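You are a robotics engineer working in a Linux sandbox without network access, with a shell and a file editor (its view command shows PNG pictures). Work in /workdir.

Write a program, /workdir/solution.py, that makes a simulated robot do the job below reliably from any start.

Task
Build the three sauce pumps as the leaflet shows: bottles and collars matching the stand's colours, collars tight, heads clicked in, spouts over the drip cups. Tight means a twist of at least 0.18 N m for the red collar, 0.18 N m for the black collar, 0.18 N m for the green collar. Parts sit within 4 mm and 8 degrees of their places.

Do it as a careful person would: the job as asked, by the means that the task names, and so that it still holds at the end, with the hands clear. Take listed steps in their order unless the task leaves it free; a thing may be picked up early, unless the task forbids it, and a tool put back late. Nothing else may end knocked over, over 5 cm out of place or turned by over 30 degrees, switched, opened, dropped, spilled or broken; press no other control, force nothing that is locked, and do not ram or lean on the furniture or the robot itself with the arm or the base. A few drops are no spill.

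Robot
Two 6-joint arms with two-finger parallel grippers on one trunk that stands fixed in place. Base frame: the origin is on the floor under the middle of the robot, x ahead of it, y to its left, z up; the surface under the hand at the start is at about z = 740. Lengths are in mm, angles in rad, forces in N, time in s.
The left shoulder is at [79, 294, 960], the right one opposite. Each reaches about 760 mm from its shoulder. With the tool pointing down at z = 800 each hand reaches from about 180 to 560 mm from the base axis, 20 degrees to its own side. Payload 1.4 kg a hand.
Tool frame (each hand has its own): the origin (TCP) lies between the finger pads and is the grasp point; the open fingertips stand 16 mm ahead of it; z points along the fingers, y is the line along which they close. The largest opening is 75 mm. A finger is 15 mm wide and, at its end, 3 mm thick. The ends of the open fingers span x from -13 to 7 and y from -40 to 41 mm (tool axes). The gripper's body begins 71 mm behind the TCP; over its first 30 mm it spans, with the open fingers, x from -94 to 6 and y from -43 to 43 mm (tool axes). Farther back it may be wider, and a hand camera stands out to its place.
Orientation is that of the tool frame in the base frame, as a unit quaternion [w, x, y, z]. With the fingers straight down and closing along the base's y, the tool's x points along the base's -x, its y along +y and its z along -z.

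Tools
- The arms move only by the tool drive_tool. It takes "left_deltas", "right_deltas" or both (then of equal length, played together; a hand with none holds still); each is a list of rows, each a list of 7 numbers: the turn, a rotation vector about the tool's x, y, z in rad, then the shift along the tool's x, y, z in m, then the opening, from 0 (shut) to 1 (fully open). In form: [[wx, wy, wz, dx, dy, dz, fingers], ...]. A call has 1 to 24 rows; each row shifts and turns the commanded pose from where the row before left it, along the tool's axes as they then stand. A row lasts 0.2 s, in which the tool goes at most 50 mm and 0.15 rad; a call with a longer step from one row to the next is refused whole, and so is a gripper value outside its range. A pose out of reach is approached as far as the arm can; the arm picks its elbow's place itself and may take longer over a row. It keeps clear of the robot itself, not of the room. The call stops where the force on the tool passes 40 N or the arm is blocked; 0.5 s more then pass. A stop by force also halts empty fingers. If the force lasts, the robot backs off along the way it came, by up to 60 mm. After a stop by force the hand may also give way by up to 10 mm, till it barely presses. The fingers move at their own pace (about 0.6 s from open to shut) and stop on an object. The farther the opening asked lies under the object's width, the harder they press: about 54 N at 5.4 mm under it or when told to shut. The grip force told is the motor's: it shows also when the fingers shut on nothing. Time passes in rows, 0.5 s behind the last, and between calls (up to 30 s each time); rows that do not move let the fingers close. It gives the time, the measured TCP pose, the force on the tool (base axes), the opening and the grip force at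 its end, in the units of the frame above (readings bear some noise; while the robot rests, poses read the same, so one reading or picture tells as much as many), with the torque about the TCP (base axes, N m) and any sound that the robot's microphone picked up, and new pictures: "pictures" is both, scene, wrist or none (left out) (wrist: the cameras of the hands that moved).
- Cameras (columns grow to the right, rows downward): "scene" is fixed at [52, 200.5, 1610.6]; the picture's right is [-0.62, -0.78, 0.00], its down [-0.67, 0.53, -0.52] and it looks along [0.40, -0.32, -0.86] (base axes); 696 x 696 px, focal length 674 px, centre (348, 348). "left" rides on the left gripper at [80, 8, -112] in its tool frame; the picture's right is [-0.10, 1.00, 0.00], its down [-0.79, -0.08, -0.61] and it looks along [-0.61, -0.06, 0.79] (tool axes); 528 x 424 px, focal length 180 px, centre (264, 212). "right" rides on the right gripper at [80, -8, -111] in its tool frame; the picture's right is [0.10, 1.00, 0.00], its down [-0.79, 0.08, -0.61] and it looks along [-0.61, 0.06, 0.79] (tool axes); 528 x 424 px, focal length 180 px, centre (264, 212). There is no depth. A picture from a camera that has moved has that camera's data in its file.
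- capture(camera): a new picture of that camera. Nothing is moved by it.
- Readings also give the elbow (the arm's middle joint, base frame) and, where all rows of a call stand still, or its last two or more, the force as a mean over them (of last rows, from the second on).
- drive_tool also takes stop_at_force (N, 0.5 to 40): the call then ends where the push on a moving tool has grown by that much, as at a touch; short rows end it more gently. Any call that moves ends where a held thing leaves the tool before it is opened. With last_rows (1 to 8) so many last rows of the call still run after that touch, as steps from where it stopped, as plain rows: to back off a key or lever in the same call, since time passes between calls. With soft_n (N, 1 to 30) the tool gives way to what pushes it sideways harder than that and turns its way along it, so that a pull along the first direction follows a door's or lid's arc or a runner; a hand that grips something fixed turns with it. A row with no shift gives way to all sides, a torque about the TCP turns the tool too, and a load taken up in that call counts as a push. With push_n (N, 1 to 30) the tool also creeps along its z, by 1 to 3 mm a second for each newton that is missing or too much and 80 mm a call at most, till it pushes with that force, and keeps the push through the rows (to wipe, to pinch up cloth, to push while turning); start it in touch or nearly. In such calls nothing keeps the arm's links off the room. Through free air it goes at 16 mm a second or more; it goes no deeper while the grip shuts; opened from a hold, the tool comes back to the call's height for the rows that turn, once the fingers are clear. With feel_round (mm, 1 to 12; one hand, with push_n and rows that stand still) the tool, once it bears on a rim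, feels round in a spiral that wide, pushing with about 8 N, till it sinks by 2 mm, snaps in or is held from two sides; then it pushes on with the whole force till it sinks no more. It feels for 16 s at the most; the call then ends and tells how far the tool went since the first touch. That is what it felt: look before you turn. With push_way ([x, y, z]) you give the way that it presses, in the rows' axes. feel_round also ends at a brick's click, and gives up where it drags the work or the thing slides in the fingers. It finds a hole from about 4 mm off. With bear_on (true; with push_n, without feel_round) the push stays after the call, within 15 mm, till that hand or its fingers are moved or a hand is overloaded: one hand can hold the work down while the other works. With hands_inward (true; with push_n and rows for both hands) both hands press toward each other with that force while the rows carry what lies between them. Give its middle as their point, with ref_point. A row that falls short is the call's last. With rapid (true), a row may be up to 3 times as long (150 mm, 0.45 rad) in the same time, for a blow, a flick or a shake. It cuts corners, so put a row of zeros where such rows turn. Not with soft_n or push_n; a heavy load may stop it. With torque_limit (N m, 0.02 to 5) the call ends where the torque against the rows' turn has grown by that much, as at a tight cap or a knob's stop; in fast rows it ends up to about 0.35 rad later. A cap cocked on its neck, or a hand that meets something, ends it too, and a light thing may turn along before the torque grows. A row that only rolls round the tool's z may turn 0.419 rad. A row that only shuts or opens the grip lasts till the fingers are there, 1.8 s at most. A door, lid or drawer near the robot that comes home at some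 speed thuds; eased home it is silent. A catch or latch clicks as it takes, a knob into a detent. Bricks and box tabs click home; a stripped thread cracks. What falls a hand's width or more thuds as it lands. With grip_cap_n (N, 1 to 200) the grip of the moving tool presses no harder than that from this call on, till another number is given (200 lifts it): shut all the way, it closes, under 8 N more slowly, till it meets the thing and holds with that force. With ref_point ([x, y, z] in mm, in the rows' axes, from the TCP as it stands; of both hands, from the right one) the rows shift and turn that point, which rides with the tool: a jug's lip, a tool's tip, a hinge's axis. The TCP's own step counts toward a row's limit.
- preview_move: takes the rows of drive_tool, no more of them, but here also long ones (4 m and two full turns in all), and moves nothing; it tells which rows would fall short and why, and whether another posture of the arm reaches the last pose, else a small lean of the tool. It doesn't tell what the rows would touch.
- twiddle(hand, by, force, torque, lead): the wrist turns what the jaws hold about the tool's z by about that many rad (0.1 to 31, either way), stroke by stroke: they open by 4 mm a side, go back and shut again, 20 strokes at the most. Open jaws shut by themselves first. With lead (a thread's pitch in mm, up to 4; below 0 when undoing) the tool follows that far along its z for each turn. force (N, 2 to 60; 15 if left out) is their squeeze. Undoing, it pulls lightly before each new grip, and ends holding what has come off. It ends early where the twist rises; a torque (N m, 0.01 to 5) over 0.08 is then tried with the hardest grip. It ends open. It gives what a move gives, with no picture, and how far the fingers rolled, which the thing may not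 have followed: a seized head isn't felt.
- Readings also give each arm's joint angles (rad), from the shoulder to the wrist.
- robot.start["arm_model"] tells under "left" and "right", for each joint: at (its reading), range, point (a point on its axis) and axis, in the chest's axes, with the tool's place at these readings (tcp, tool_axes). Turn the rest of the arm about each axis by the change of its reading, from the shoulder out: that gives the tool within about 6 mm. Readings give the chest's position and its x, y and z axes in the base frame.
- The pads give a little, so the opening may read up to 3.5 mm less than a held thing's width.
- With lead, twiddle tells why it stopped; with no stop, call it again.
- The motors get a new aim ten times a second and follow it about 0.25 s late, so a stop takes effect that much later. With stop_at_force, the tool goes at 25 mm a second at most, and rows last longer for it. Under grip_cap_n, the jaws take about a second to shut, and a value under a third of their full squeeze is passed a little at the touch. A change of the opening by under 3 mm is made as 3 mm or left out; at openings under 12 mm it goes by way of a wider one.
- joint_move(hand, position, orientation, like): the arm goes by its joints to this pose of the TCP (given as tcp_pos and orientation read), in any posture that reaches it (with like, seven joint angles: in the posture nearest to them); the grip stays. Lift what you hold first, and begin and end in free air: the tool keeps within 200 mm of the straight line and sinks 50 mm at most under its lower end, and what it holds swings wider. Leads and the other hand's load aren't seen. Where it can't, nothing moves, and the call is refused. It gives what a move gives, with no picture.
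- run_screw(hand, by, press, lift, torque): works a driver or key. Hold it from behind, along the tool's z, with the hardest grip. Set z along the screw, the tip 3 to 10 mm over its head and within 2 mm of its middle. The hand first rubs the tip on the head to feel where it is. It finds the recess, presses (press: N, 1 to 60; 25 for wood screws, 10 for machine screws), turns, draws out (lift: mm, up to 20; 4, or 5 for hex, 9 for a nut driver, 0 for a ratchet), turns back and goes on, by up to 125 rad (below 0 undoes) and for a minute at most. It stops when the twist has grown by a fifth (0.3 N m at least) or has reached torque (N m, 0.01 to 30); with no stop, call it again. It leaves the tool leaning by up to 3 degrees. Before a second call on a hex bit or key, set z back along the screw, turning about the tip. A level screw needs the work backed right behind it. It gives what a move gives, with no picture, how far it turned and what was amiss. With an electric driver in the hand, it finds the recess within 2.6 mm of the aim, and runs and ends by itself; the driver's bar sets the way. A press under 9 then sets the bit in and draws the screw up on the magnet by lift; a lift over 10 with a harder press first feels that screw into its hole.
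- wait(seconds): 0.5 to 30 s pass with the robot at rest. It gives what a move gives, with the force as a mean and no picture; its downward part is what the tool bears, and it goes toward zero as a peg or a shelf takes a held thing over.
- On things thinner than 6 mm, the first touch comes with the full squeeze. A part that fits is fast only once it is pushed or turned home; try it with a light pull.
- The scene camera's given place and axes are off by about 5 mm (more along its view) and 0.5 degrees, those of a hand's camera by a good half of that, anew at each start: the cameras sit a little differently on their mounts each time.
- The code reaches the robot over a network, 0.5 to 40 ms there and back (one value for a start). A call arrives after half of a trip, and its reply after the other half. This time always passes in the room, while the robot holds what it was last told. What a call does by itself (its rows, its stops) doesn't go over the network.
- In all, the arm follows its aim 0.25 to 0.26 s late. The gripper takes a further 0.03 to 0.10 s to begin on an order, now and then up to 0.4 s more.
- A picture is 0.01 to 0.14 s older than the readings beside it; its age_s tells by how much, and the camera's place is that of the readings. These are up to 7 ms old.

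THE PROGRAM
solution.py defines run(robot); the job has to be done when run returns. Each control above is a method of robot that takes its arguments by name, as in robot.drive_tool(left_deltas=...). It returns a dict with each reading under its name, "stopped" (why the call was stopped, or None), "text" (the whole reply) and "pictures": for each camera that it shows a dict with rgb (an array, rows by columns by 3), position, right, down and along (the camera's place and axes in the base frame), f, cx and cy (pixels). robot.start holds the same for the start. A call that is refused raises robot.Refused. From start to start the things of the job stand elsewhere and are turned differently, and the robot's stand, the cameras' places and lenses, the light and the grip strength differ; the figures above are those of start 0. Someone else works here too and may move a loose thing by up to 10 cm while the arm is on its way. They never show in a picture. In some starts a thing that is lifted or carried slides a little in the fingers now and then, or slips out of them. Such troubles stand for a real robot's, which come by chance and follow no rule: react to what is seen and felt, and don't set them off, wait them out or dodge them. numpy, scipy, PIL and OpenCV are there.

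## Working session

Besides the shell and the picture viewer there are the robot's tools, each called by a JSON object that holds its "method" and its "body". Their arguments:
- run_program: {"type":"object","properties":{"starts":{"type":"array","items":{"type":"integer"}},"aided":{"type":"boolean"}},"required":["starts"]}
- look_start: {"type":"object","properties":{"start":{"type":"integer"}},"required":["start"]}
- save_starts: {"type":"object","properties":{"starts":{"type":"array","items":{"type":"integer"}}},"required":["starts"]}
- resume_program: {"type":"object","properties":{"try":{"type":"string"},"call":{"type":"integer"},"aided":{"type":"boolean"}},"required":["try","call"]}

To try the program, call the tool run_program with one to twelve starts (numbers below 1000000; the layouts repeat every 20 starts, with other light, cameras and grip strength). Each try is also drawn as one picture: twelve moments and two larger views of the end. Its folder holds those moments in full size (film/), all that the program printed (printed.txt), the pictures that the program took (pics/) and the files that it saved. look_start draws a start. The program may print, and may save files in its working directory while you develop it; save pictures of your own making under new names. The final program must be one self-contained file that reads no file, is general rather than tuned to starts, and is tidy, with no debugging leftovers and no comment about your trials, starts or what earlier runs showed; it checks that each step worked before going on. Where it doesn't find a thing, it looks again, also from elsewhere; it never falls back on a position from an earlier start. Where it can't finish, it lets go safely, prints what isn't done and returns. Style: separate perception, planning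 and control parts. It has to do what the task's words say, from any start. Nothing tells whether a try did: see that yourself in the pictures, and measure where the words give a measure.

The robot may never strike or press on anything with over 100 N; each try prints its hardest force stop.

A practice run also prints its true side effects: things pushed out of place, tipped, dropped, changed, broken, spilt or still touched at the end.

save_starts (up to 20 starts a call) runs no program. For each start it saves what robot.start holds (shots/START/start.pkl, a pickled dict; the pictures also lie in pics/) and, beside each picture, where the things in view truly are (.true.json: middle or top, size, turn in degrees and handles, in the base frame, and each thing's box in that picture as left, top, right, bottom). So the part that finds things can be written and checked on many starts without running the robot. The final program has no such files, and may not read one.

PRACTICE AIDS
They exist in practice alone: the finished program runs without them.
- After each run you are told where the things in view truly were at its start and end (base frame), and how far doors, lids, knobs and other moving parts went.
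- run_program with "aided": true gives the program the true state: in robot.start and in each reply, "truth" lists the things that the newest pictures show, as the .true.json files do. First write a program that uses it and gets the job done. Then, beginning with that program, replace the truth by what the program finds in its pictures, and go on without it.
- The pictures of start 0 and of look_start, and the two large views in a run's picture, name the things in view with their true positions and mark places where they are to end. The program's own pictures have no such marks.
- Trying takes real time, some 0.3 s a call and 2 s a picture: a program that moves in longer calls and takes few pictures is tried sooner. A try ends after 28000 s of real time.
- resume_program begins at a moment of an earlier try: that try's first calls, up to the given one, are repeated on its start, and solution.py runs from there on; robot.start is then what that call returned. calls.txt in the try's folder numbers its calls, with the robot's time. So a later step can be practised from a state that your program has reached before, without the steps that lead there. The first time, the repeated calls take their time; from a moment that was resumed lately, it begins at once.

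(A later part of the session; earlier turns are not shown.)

```bash
cd /workdir && cat src/a_geometry.py src/b_models.py
```

```text
"""Builds three sauce pumps in their stand, in the leaflet's order.

The file runs from the bottom layer up: geometry, models, perception, planning, control and the job itself.
Lengths are in mm, angles in rad and poses are 4 x 4 matrices in the base frame unless a name says otherwise.
"""
import copy
import itertools
import re
from collections import Counter
from dataclasses import dataclass, replace

import cv2
import numpy as np
from scipy import ndimage
from scipy.linalg import block_diag
from scipy.sparse.csgraph import dijkstra
from scipy.spatial import ConvexHull
from scipy.spatial.transform import Rotation

# ======================================================================================================================
# Geometry
# ======================================================================================================================

EX, EY, EZ = np.eye(3)
DEG = np.pi / 180


def unit(v):
    v = np.asarray(v, float)
    return v / np.maximum(np.linalg.norm(v, axis=-1, keepdims=True), 1e-12)


def norm(v):
    return np.linalg.norm(v, axis=-1)


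def wrap(angle, period=2 * np.pi):
    return (angle + period / 2) % period - period / 2


def rot(vector):
    """Rotation matrices of rotation vectors."""
    vector = np.asarray(vector, float)
    return Rotation.from_rotvec(vector.reshape(-1, 3)).as_matrix().reshape(vector.shape[:-1] + (3, 3))


def rot_about(axis, angle):
    return rot(np.asarray(angle, float)[..., None] * axis)


def rotvec(matrix):
    return Rotation.from_matrix(matrix.reshape(-1, 3, 3)).as_rotvec().reshape(matrix.shape[:-2] + (3,))


def rot_between(a, b):
    """The shortest rotation that takes direction a to direction b."""
    axis = np.cross(a, b)
    return rot(unit(axis) * np.arctan2(norm(axis), np.dot(a, b)))


def angle_between(a, b):
    return np.arccos(np.clip(np.sum(unit(a) * unit(b), -1), -1, 1))


def frame(rotation=np.eye(3), origin=(0, 0, 0)):
    rotation, origin = np.asarray(rotation, float), np.asarray(origin, float)
    out = np.zeros(np.broadcast_shapes(rotation.shape[:-2], origin.shape[:-1]) + (4, 4))
    out[..., :3, :3], out[..., :3, 3], out[..., 3, 3] = rotation, origin, 1
    return out


def shift(vector):
    return frame(origin=vector)


def upright(origin, yaw=0.0):
    return frame(rot_about(EZ, yaw), origin)


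def axes_from(z, y):
    """Rotation whose z axis is z and whose y axis is as near to y as may be."""
    z = unit(z)
    x = unit(np.cross(y, z))
    return np.stack(np.broadcast_arrays(x, np.cross(z, x), z), -1)


def across(axis):
    return unit(np.cross(axis, EX if abs(unit(axis)[0]) < 0.9 else EY))


def inverse(pose):
    back = np.swapaxes(pose[..., :3, :3], -1, -2)
    return frame(back, -(back @ pose[..., :3, 3:])[..., 0])


def apply(pose, points):
    """Points (3,) or (n, 3) carried by one pose or by a stack of poses."""
    points = np.asarray(points, float)
    if points.ndim == 1:
        return pose[..., :3, :3] @ points + pose[..., :3, 3]
    return points @ np.swapaxes(pose[..., :3, :3], -1, -2) + pose[..., None, :3, 3]


def turned(pose, rotation, pivot):
    """The pose after a rotation, given in the outer frame, about a point."""
    return frame(rotation, pivot - rotation @ pivot) @ pose


def blend(a, b, fractions):
    """Poses on the straight way from a to b."""
    t = np.asarray(fractions, float)[..., None]
    return frame(a[:3, :3] @ rot(t * rotvec(a[:3, :3].T @ b[:3, :3])), a[:3, 3] + t * (b[:3, 3] - a[:3, 3]))


def gap_between(a, b):
    """Distance and angle between two poses."""
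    return norm(a[:3, 3] - b[:3, 3]), norm(rotvec(a[:3, :3].T @ b[:3, :3]))


def heading(direction):
    return np.arctan2(direction[..., 1], direction[..., 0])


def circle_points(centre, axis, radius, count):
    u = across(axis)
    angles = (np.arange(count)[:, None] + 0.5) * 2 * np.pi / count
    outward = np.cos(angles) * u + np.sin(angles) * np.cross(unit(axis), u)
    return np.asarray(centre, float) + radius * outward, outward


class Solid:
    """A convex piece of one material, the hull of its corners."""

    def __init__(self, corners, material):
        hull = ConvexHull(corners)
        self.material = material
        self.corners = np.asarray(corners, float)[hull.vertices]
        self.triangles = np.asarray(corners, float)[hull.simplices]
        self.planes = hull.equations[np.unique(np.round(hull.equations, 3), axis=0, return_index=True)[1]]
        self.low, self.high = self.corners.min(0), self.corners.max(0)
        self.centre = (self.low + self.high) / 2
        self.radius = norm(self.corners - self.centre).max()

    def distance(self, points):
        """Signed distance; it is on the short side next to corners."""
        return (self.planes[:, :3] @ points.T + self.planes[:, 3:]).max(0)

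    def entry(self, eye, rays, shrink):
        """Where eye + t * ray enters the solid, as t; infinite for a miss."""
        rate = self.planes[:, :3] @ rays.T + 1e-12
        t = -((self.planes[:, :3] @ eye + self.planes[:, 3])[:, None] + shrink) / rate
        enter = np.where(rate < 0, t, 0).max(0, initial=0)
        return np.where(enter < np.where(rate > 0, t, np.inf).min(0), enter, np.inf)


class Shape:
    """Solids for sight lines and clearances, and the edges that a picture shows of them.

    An edge sample is a row: point, direction, radius, slope. With a radius it stands for the two outlines of a round
    rod about that point. screens are the solids that stop sight lines; they are the same unless the thing is hollow.
    ridges are small balls, as point and radius, along all that is sharp or thin.
    """

    def __init__(self, material):
        self.solids, self.screens, self.material = [], [], material
        self.edges = np.zeros((0, 8))

    def of(self, material):
        """Sets the material of the solids that follow."""
        self.material = material
        return self

    def _add_edges(self, points, directions, radii=0.0, slope=0.0):
        rows = np.zeros((len(points), 8))
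        rows[:, :3], rows[:, 3:6], rows[:, 6], rows[:, 7] = points, directions, radii, slope
        self.edges = np.vstack([self.edges, rows])
        return self

    def line(self, a, b, count):
        a, b = np.asarray(a, float), np.asarray(b, float)
        return self._add_edges(a + (np.arange(count)[:, None] + 0.5) / count * (b - a), unit(b - a))

    def outline(self, corners, counts):
        for a, b, count in zip(corners, np.roll(corners, -1, 0), itertools.cycle(counts)):
            self.line(a, b, count)
        return self

    def circle(self, centre, radius, count, axis=EZ):
        points, outward = circle_points(centre, axis, radius, count)
        return self._add_edges(points, np.cross(unit(axis), outward))

    def hull(self, *corners):
        self.solids.append(Solid(np.vstack(corners), self.material))
        return self

    def box(self, low, high):
        return self.hull(list(itertools.product(*zip(low, high))))

    def rod(self, a, b, radius, end_radius=None, count=0, solid=True):
        """A round rod or cone from a to b, with count samples on its outline."""
        a, b = np.asarray(a, float), np.asarray(b, float)
        end_radius = radius if end_radius is None else end_radius
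        if solid:
            sides = 16 if max(radius, end_radius) > 13 else 12 if max(radius, end_radius) > 6 else 8
            swell = 2 / (1 + np.cos(np.pi / sides))
            self.hull(circle_points(a, b - a, radius * swell, sides)[0],
                      circle_points(b, b - a, end_radius * swell, sides)[0])
        t = (np.arange(count) + 0.5) / max(count, 1)
        return self._add_edges(a + t[:, None] * (b - a), unit(b - a), radius + t * (end_radius - radius),
                               (end_radius - radius) / norm(b - a))

    def hollow(self, section):
        """Lets sight lines meet only the ring that this convex section, as pairs of radius and z, sweeps about z."""
        outward = circle_points(np.zeros(3), EZ, 1.012, 16)[0]
        for pair in zip(outward, outward @ rot(0.48 * EZ)):
            self.screens.append(Solid([r * way + z * EZ for r, z in section for way in pair], self.material))
        return self

    def finish(self):
        self.screens = self.screens or self.solids
        self.corners = np.vstack([s.corners for s in self.solids])
        self.centre = (self.corners.min(0) + self.corners.max(0)) / 2
        self.radius = norm(self.corners - self.centre).max()
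        self.centres = np.array([s.centre for s in self.screens])
        self.radii = np.array([s.radius for s in self.screens])
        thin = self.edges[self.edges[:, 6] < 5]
        self.ridges = np.vstack([np.c_[thin[:, :3] + way * thin[:, 3:6] * (thin[:, 6:7] == 0), thin[:, 6]]
                                 for way in (-2, 0, 2)])
        self.ridges = self.ridges[np.unique(np.floor(self.ridges / 2.5), axis=0, return_index=True)[1]]
        return self

    def skin(self, step):
        """Points about step apart on the surface."""
        found = []
        for solid in self.solids:
            for a, b, c in solid.triangles:
                count = int(np.ceil(2 * max(norm(b - a), norm(c - a), norm(c - b)) / step))
                i, j = np.nonzero(np.add.outer(np.arange(count + 1), np.arange(count + 1)) <= count)
                found.append(a + np.outer(i / count, b - a) + np.outer(j / count, c - a))
        points = np.vstack([self.corners] + found)
        points = points[np.min([s.distance(points) for s in self.solids], 0) > -0.2]
        return points[np.sort(np.unique(np.floor(points / step), axis=0, return_index=True)[1])]

    def distance(self, points, reach):
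        """Signed distance of points in the shape's frame, cut off at reach."""
        out = np.full(len(points), float(reach))
        for solid in self.solids:
            near = np.flatnonzero(((points > solid.low - reach) & (points < solid.high + reach)).all(-1))
            if len(near):
                out[near] = np.minimum(out[near], solid.distance(points[near]))
        return out

    def entry(self, eye, rays, shrink):
        """Where each ray from the eye first meets the shape, as a multiple of the ray, and the material there."""
        depth, material = np.full(len(rays), np.inf), np.zeros(len(rays), int)
        offsets = self.centres - eye
        along = offsets @ unit(rays).T
        passes = (along ** 2 > (np.sum(offsets ** 2, -1) - self.radii ** 2)[:, None]) & (along > -self.radii[:, None])
        for k in np.flatnonzero(passes.any(1)):
            near = np.flatnonzero(passes[k])
            t = self.screens[k].entry(eye, rays[near], shrink[near])
            closer = t < depth[near]
            depth[near[closer]], material[near[closer]] = t[closer], self.screens[k].material
        return depth, material


@dataclass(eq=False)
class Body:
    shape: Shape
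    pose: np.ndarray

    @property
    def middle(self):
        return apply(self.pose, self.shape.centre)

    def distance(self, points, reach):
        return self.shape.distance(apply(inverse(self.pose), points), reach)


def first_hits(bodies, eye, rays, shrink=0.0):
    """For each ray from the eye: the multiple of it at which it first meets a body, the material and the body."""
    depth, material, which = np.full(len(rays), np.inf), np.zeros(len(rays), int), np.full(len(rays), -1)
    directions, shrink = unit(rays), np.broadcast_to(shrink, len(rays))
    for k, body in enumerate(bodies):
        offset = body.middle - eye
        along = directions @ offset
        near = np.flatnonzero((offset @ offset - along ** 2 < body.shape.radius ** 2) & (along > -body.shape.radius))
        if len(near):
            turn = body.pose[:3, :3]
            t, met = body.shape.entry((eye - body.pose[:3, 3]) @ turn, rays[near] @ turn, shrink[near])
            closer = t < depth[near]
            depth[near[closer]], material[near[closer]], which[near[closer]] = t[closer], met[closer], k
    return depth, material, which
from a_geometry import *

# ======================================================================================================================
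# Models. All poses from here on are in the board's frame: its origin is the middle of the board's top.
# ======================================================================================================================

GREY, BROWN, RED, GREEN, BLACK, YELLOW, WHITE, COIL, PAPER, UNKNOWN = range(10)
COLOURS = {"red": RED, "black": BLACK, "green": GREEN}

BOARD_IN_BASE_Z, TABLE_Z, BOARD_HALF = 750.0, -10.0, np.array([159.2, 359.2])
PLATE_Z, POCKET_X, POCKET_TOP, RING_X = 7.5, 55.3, 43.8, -11.0
STATION_Y = {"red": 80.0, "black": 0.0, "green": -80.0}
HOLDER_YS = (-200.0, -255.0, -310.0)
PEG_X, PEG_TOP, SOCKET_X, SOCKET_TOP, RACK_X, RACK_TOP = 35.4, 12.3, -39.6, 25.2, 125.0, 99.5

CUP_HEIGHT, CUP_RADIUS = 20.0, 22.3
BOTTLE_HALF, BOTTLE_HEIGHT, NECK_RADIUS = 27.4, 104.0, 16.2
TUBE_HEIGHT, TUBE_RADIUS, BORE_RADIUS, FLANGE_Z, FLANGE_TOP = 119.4, 10.4, 7.5, 93.0, 95.0
COLLAR_HEIGHT, COLLAR_RADIUS, COLLAR_HOLE, COLLAR_CEILING = 16.0, 20.5, 11.0, 14.0
SPRING_HEIGHT, SPRING_RADIUS = 36.0, 6.85
STEM_HEIGHT, STEM_RADIUS, HEAD_HEIGHT, KNOB_RADIUS = 27.0, 4.75, 44.5, 14.0
SPOUT_ROOT, SPOUT_BEND, SPOUT_END = np.array([[0, 0, 38.0], [66, 0, 36.4], [67, 0, 23.4]])
SPOUT_RADIUS = 4.1

LEAFLET_HALF, LEAFLET_LENGTH, LEAFLET_LEAN = 210.0, 300.0, 30 * DEG
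MAX_OPENING, FINGERTIP = 75.0, 16.0


def rectangle(x0, x1, y0, y1, z):
    return np.array([[x0, y0, z], [x1, y0, z], [x1, y1, z], [x0, y1, z]], float)


def on_axis(z):
    return np.array([0.0, 0.0, z])


def board_shape():
    (x, y), shape = BOARD_HALF, Shape(BROWN)
    shape.box((-x, -y, TABLE_Z + 2.9), (x, y, 0))
    shape.outline(rectangle(-x, x, -y, y, -1), (54, 120)).outline(rectangle(-x, x, -y, y, TABLE_Z + 2.9), (54, 120))
    return shape.finish()


def stand_shape():
    plate = rectangle(-55.2, 94.7, -124.6, 124.6, PLATE_Z)
    shape = Shape(BROWN).hull(plate * (1, 1, 0), plate - 0.1 * EZ)
    shape.of(GREY).hull(plate - 0.2 * EZ, plate).outline(plate, (22, 36))
    for colour, y in STATION_Y.items():
        outer, inner = (rectangle(POCKET_X - h, POCKET_X + h, y - h, y + h, POCKET_TOP) for h in (31.8, 30.0))
        shape.of(GREY).outline(outer, (8,)).circle((RING_X, y, PLATE_Z + 3), 22, 14)
        for k in range(4):
            top = np.vstack([outer[[k - 1, k]], inner[[k - 1, k]]])
            shape.hull(top, top * (1, 1, 0)).line(outer[k], (*outer[k, :2], PLATE_Z), 5)
        label = rectangle(-51.7, -37.7, y - 29.7, y + 29.7, PLATE_Z + 0.05)
        shape.of(COLOURS[colour]).hull(label, label - 0.2 * EZ).outline(label, (4, 12))
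    return shape.finish()


def holders_shape():
    """The pegs and sockets in which springs and heads may stand."""
    shape = Shape(BROWN)
    for y in HOLDER_YS:
        peg, socket = np.array([[PEG_X, y, 0], [SOCKET_X, y, 0]])
        shape.of(BROWN).rod(peg, peg + PEG_TOP * EZ, 4.3, count=2).circle(peg + PEG_TOP * EZ, 4.3, 6)
        top = socket + SOCKET_TOP * EZ
        shape.rod(socket, top, 9.2, count=4).circle(top, 9.2, 10).circle(socket, 9.2, 8)
        shape.of(BLACK).rod(top - EZ, top + 0.05 * EZ, 5).circle(top, 5, 10)
    return shape.finish()


def rack_shape():
    shape, y = Shape(BROWN), HOLDER_YS[1]
    outer = rectangle(RACK_X - 19.8, RACK_X + 19.8, y - 84.3, y + 84.3, RACK_TOP)
    inner = rectangle(RACK_X - 19.8, RACK_X + 19.8, y - 80.3, y + 80.3, RACK_TOP - 3)
    shape.hull(outer, outer - 3 * EZ).outline(outer, (7, 22)).outline(inner, (7, 22))
    for side in (slice(0, 2), slice(2, 4)):
        top = np.vstack([outer[side], inner[side]])
        shape.hull(top, top * (1, 1, 0))
        for corner in top:
            shape.line(corner, corner * (1, 1, 0), 12)
    for y in HOLDER_YS:
        hole = np.array([RACK_X - 0.5, y, RACK_TOP])
        shape.of(GREY).rod(hole - EZ, hole + 0.05 * EZ, 10.9).circle(hole, 10.9, 12)
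    return shape.finish()


def leaflet_face(u, v):
    """Points of the leaflet's face in its own frame; u runs from -1 to 1 to the right, v from 0 to 1 upward."""
    u, v = np.broadcast_arrays(np.asarray(u, float), np.asarray(v, float))
    length = v * LEAFLET_LENGTH
    return np.stack([length * np.sin(LEAFLET_LEAN), -u * LEAFLET_HALF, length * np.cos(LEAFLET_LEAN) + 5], -1)


def leaflet_shape():
    face = leaflet_face([-1, 1, 1, -1], [0, 0, 1, 1])
    return Shape(PAPER).hull(face, face + EX).outline(face, (60, 44)).finish()


def with_bore(shape, height, radius, count, material=BLACK):
    return shape.circle(on_axis(height), radius, count).of(material).rod(on_axis(height - 1), on_axis(height + 0.05),
                                                                          radius).finish()


def cup_shape():
    shape = Shape(YELLOW).rod(on_axis(0), on_axis(CUP_HEIGHT), 17.6, CUP_RADIUS, 5)
    return shape.circle(on_axis(CUP_HEIGHT), CUP_RADIUS, 36).circle(on_axis(0), 17.6, 28).finish()


def bottle_shape(material):
    def section(z):
        return [(a * (BOTTLE_HALF - 2.4 * k), b * (BOTTLE_HALF - 2.4 * (1 - k)), z)
                for a, b, k in itertools.product((1, -1), (1, -1), (0, 1))]

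    shape, flat = Shape(material), BOTTLE_HALF - 4
    shape.hull(section(0), section(80), circle_points(on_axis(87), EZ, NECK_RADIUS, 8)[0])
    for a, b in itertools.product((flat, -flat), repeat=2):
        shape.rod((a, b, 4), (a, b, 77), 4, count=12, solid=False)
    for z, side in itertools.product((0, 80), (BOTTLE_HALF, -BOTTLE_HALF)):
        shape.line((-flat, side, z), (flat, side, z), 8).line((side, -flat, z), (side, flat, z), 8)
    shape.rod(on_axis(87), on_axis(BOTTLE_HEIGHT), NECK_RADIUS, count=5).circle(on_axis(BOTTLE_HEIGHT), NECK_RADIUS, 24)
    return with_bore(shape, BOTTLE_HEIGHT, 10.75, 20)


def tube_shape():
    shape = Shape(WHITE).rod(on_axis(0), on_axis(58), 4, count=14).circle(on_axis(0), 3.7, 8)
    shape.rod(on_axis(58), on_axis(67), 4, TUBE_RADIUS, 3).rod(on_axis(67), on_axis(FLANGE_Z), TUBE_RADIUS, count=8)
    shape.rod(on_axis(FLANGE_Z), on_axis(FLANGE_TOP), 16.1)
    shape.circle(on_axis(FLANGE_Z), 16.1, 20).circle(on_axis(FLANGE_TOP), 16.1, 20)
    shape.rod(on_axis(FLANGE_TOP), on_axis(TUBE_HEIGHT), TUBE_RADIUS, count=7)
    return with_bore(shape.circle(on_axis(TUBE_HEIGHT), TUBE_RADIUS, 28), TUBE_HEIGHT, BORE_RADIUS, 24, GREY)


def collar_shape(material):
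    shape = Shape(material).rod(on_axis(0), on_axis(COLLAR_HEIGHT), COLLAR_RADIUS, count=4)
    shape.circle(on_axis(15.3), 20.2, 36).circle(on_axis(0.7), 20.2, 28)
    shape.circle(on_axis(0), 17.5, 20).circle(on_axis(COLLAR_HEIGHT), COLLAR_HOLE, 28)
    return shape.hollow([(COLLAR_HOLE, COLLAR_HEIGHT), (19.5, COLLAR_HEIGHT), (20.2, 15.3), (20.2, 0.7), (19.5, 0),
                         (17.5, 0), (COLLAR_HOLE, COLLAR_CEILING)]).finish()


def spring_shape():
    shape = Shape(COIL).rod(on_axis(0), on_axis(SPRING_HEIGHT), SPRING_RADIUS, count=10)
    return shape.circle(on_axis(0.4), SPRING_RADIUS, 12).circle(on_axis(SPRING_HEIGHT - 0.4), SPRING_RADIUS, 12).finish()


def head_shape():
    shape = Shape(WHITE).rod(on_axis(0), on_axis(STEM_HEIGHT), STEM_RADIUS, count=8).circle(on_axis(0.2), 4.3, 8)
    shape.rod(on_axis(STEM_HEIGHT), on_axis(HEAD_HEIGHT), KNOB_RADIUS, count=5)
    shape.circle(on_axis(STEM_HEIGHT), 13.4, 24).circle(on_axis(HEAD_HEIGHT), 13, 24)
    out, down = SPOUT_BEND - SPOUT_ROOT, SPOUT_END - SPOUT_BEND
    shape.rod(SPOUT_ROOT, SPOUT_BEND + 2 * EX, SPOUT_RADIUS).rod(SPOUT_BEND, SPOUT_END, SPOUT_RADIUS)
    shape.rod(SPOUT_ROOT + 0.25 * out, SPOUT_ROOT + 0.93 * out, SPOUT_RADIUS, count=14, solid=False)
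    shape.rod(SPOUT_BEND + 0.3 * down, SPOUT_END, SPOUT_RADIUS, count=3, solid=False)
    return shape.circle(SPOUT_END, SPOUT_RADIUS, 8, down).finish()


class Kind:
    """A kind of part. anchor is the middle of its thickest place and turns its symmetry about z (0: round).

    rests lists the directions of its own frame that point up when it lies still on a level top.
    """

    def __init__(self, name, colour, shape, anchor, turns, rests):
        self.name, self.colour, self.shape, self.anchor, self.turns = name, colour, shape, on_axis(anchor), turns
        self.rests, self.material = unit(rests), shape.solids[0].material
        self.stands = name in ("drip cup", "bottle", "collar")
        self.thickness = max(-solid.distance(self.anchor[None])[0] for solid in shape.solids)
        self.skin = shape.skin(float(np.clip(self.thickness / 2, 4, 9)))
        self.corners = shape.corners[ConvexHull(shape.corners).vertices]
        step, random = float(np.clip(self.thickness / 3, 2.5, 8)), np.random.default_rng(0)
        grid = np.mgrid[tuple(slice(a - 12, b + 12, step) for a, b in zip(shape.corners.min(0), shape.corners.max(0)))]
        grid = random.permutation(grid.reshape(3, -1).T)
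        depth = shape.distance(grid, 12)
        kept = random.random(len(grid)) < np.where(depth < -4, 0.3, 1)
        self.core, self.halo = grid[(depth < -1) & kept][:140], grid[(depth > 3) & (depth < 8)][:100]

    def __str__(self):
        return f"{self.colour} {self.name}".strip()

    def nearest_rest(self, poses):
        """For each pose: the one of rests that is nearest to pointing up, as a direction in the outer frame."""
        azimuth = heading(poses[..., 2, :3])
        if self.turns:
            azimuth = azimuth - wrap(azimuth, 2 * np.pi / self.turns)
        ups = self.rests @ np.swapaxes(poses[..., :3, :3] @ rot_about(EZ, azimuth), -1, -2)
        return np.take_along_axis(ups, ups[..., 2:].argmax(-2)[..., None], -2)[..., 0, :]

    def hover(self, poses):
        """How far above the ground the part's lowest point is."""
        corners = apply(poses, self.corners)
        return (corners[..., 2] - ground(corners)).min(-1)


def ground(points):
    x, y = points[..., 0], points[..., 1]
    on_board = (np.abs(x) < BOARD_HALF[0]) & (np.abs(y) < BOARD_HALF[1])
    return np.where((x > -55.2) & (x < 94.7) & (np.abs(y) < 124.6), PLATE_Z, np.where(on_board, 0, TABLE_Z))


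CUP = Kind("drip cup", "", cup_shape(), CUP_HEIGHT / 2, 0, [EZ, -EZ])
BOTTLES = {colour: Kind("bottle", colour, bottle_shape(material), 44, 4, [EZ, EX])
           for colour, material in COLOURS.items()}
TUBE = Kind("tube", "", tube_shape(), 80, 0, [EZ, (1, 0, 0.13), -EZ])
COLLARS = {colour: Kind("collar", colour, collar_shape(material), COLLAR_HEIGHT / 2, 0, [EZ, EX, -EZ])
           for colour, material in COLOURS.items()}
SPRING = Kind("spring", "", spring_shape(), SPRING_HEIGHT / 2, 0, [EZ, EX, -EZ])
HEAD = Kind("head", "", head_shape(), (STEM_HEIGHT + HEAD_HEIGHT) / 2, 1, [EZ, (-0.15, 1, 0), (-0.15, -1, 0), -EZ])


KIT = [BOTTLES["green"], BOTTLES["red"], BOTTLES["black"], *COLLARS.values()] + 3 * [CUP, TUBE, HEAD, SPRING]


class Part(Body):
    """station names the pump that the part has been put into, and fast tells that it is screwed or clicked home."""

    def __init__(self, kind, pose):
        super().__init__(kind.shape, pose)
        self.kind, self.skin = kind, kind.skin
        self.station, self.fast = None, False


@dataclass(frozen=True)
class Fitting:
    """How a part goes into a pump.

    Its tip, a height in its own frame, passes the level of the mouth with so much play, and it comes to rest at the
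    level of the seat. It may be let go above that by any of the drops. guides names the parts that lie under it.
    """
    tip: float
    mouth: float
    seat: float
    play: float
    drops: tuple
    guides: tuple = ()


NECK_TOP = PLATE_Z + BOTTLE_HEIGHT
TUBE_TOP = NECK_TOP - FLANGE_Z + TUBE_HEIGHT
SPRING_TOP = TUBE_TOP + 12
THREAD_PITCH, NEARLY_TIGHT_LEVEL, TIGHT_LEVEL = 3.0, 101.7, 100.0
CLICKED_LEVEL, SPOUT_HEADING = 124.9, np.pi

# In the leaflet's order.
FITTINGS = {
    "drip cup": Fitting(0, PLATE_Z + 3, PLATE_Z, 2.5, (0, 3, 7)),
    "bottle": Fitting(0, POCKET_TOP, PLATE_Z, 2.5, (0, 10)),
    "tube": Fitting(0, NECK_TOP, NECK_TOP - FLANGE_Z, 3.0, (0, 12, 24), ("bottle",)),
    "collar": Fitting(COLLAR_CEILING, TUBE_TOP, 106.0, 0.6, (1,), ("tube", "bottle")),
    "spring": Fitting(0, TUBE_TOP, SPRING_TOP - SPRING_HEIGHT, 0.6, (2, 8, 13), ("tube", "collar", "bottle")),
    "head": Fitting(0, SPRING_TOP, 127.0, 0.6, (0,), ("tube", "collar", "bottle", "spring")),
}


# Cuts through a finger from its tip back: z, its front and rear x, and its inner and outer face beyond the half opening.
FINGER_CUTS = np.array([[17.3, 5.0, -4.0, 0.2, 3.4],
                        [-1.0, 5.0, -19.0, 0.3, 5.4],
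                        [-36.0, 5.0, -52.0, 2.6, 18.5],
                        [-54.0, 5.0, -84.0, 2.6, 26.3],
                        [-76.0, 6.0, -94.0, 2.6, 27.0]])


def finger_shape(side, cuts=FINGER_CUTS):
    """One finger of the shut hand, in the tool's frame."""
    shape = Shape(BLACK)
    rings = [np.array([(front, side * outer, z), (front, side * inner, z), (rear, side * inner, z),
                       (rear, side * outer, z)]) for z, front, rear, inner, outer in cuts]
    for k, count in enumerate((8, 16, 8)):
        shape.hull(rings[k], rings[k + 1]).line(rings[k][0], rings[k + 1][0], count)
        shape.line(rings[k][2], rings[k + 1][2], count)
    return shape.line(rings[0][2], rings[0][3], 2).of(UNKNOWN).hull(rings[3], rings[4]).finish()


def palm_shape():
    shape = Shape(UNKNOWN).box((-94, -45, -92), (8, 45, -65)).box((-94, -15, -112), (-70, 15, -90))
    return shape.rod((-44, 0, -90), (-44, 0, -196), 30).finish()


def camera_shape():
    return Shape(UNKNOWN).rod((-16, 0, -122), (80, 0, -122), 11).box((70, -23, -138), (106, 23, -104)).finish()


def link_shape(length, radius):
    return Shape(UNKNOWN).rod(on_axis(-0.8 * radius), on_axis(length + 0.8 * radius), radius).finish()


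class Gripper:
    """The hand's solids, and points on their surface for clearance checks."""

    def __init__(self):
        self.fingers, self.palm, self.camera = (finger_shape(1), finger_shape(-1)), palm_shape(), camera_shape()
        fine, coarse = self.fingers[0].skin(4.5), self.fingers[0].skin(11)
        self.finger_skin = np.vstack([fine[fine[:, 2] > -14], coarse[(coarse[:, 2] <= -14) & (coarse[:, 2] > -66)]])
        self.finger_skin[:, 2] = np.minimum(self.finger_skin[:, 2], FINGERTIP)
        self.body_skin = np.vstack([self.palm.skin(20), self.camera.skin(16)])
        self.extremes = self.points(0)[np.unique((self.points(0) @ circle_points(np.zeros(3), EY, 1, 60)[0].T).argmax(0))]
        self.extremes = np.vstack([self.extremes, self.extremes * (1, -1, 1)])

    def finger_bodies(self, tool, opening):
        return [Body(shape, tool @ shift(side * opening / 2 * EY)) for shape, side in zip(self.fingers, (1, -1))]

    def bodies(self, tool, opening):
        return self.finger_bodies(tool, opening) + [Body(self.palm, tool), Body(self.camera, tool)]

    def finger_points(self, opening):
        one = self.finger_skin + opening / 2 * EY
        return np.vstack([one, one * (1, -1, 1)])

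    def points(self, opening):
        return np.vstack([self.finger_points(opening), self.body_skin])

    def distance(self, points, openings, reach, bulk):
        """The distance of points in the tool's frame; the palm and the camera count as thicker by bulk."""
        mirrored = np.c_[points[:, 0], np.abs(points[:, 1]) - openings / 2, points[:, 2]]
        body = np.minimum(self.palm.distance(points, reach + bulk), self.camera.distance(points, reach + bulk))
        return np.minimum(self.fingers[0].distance(mirrored, reach), body - bulk)


GRIPPER = Gripper()
FIXTURE = [Body(make(), np.eye(4)) for make in (board_shape, stand_shape, holders_shape, rack_shape)]
```

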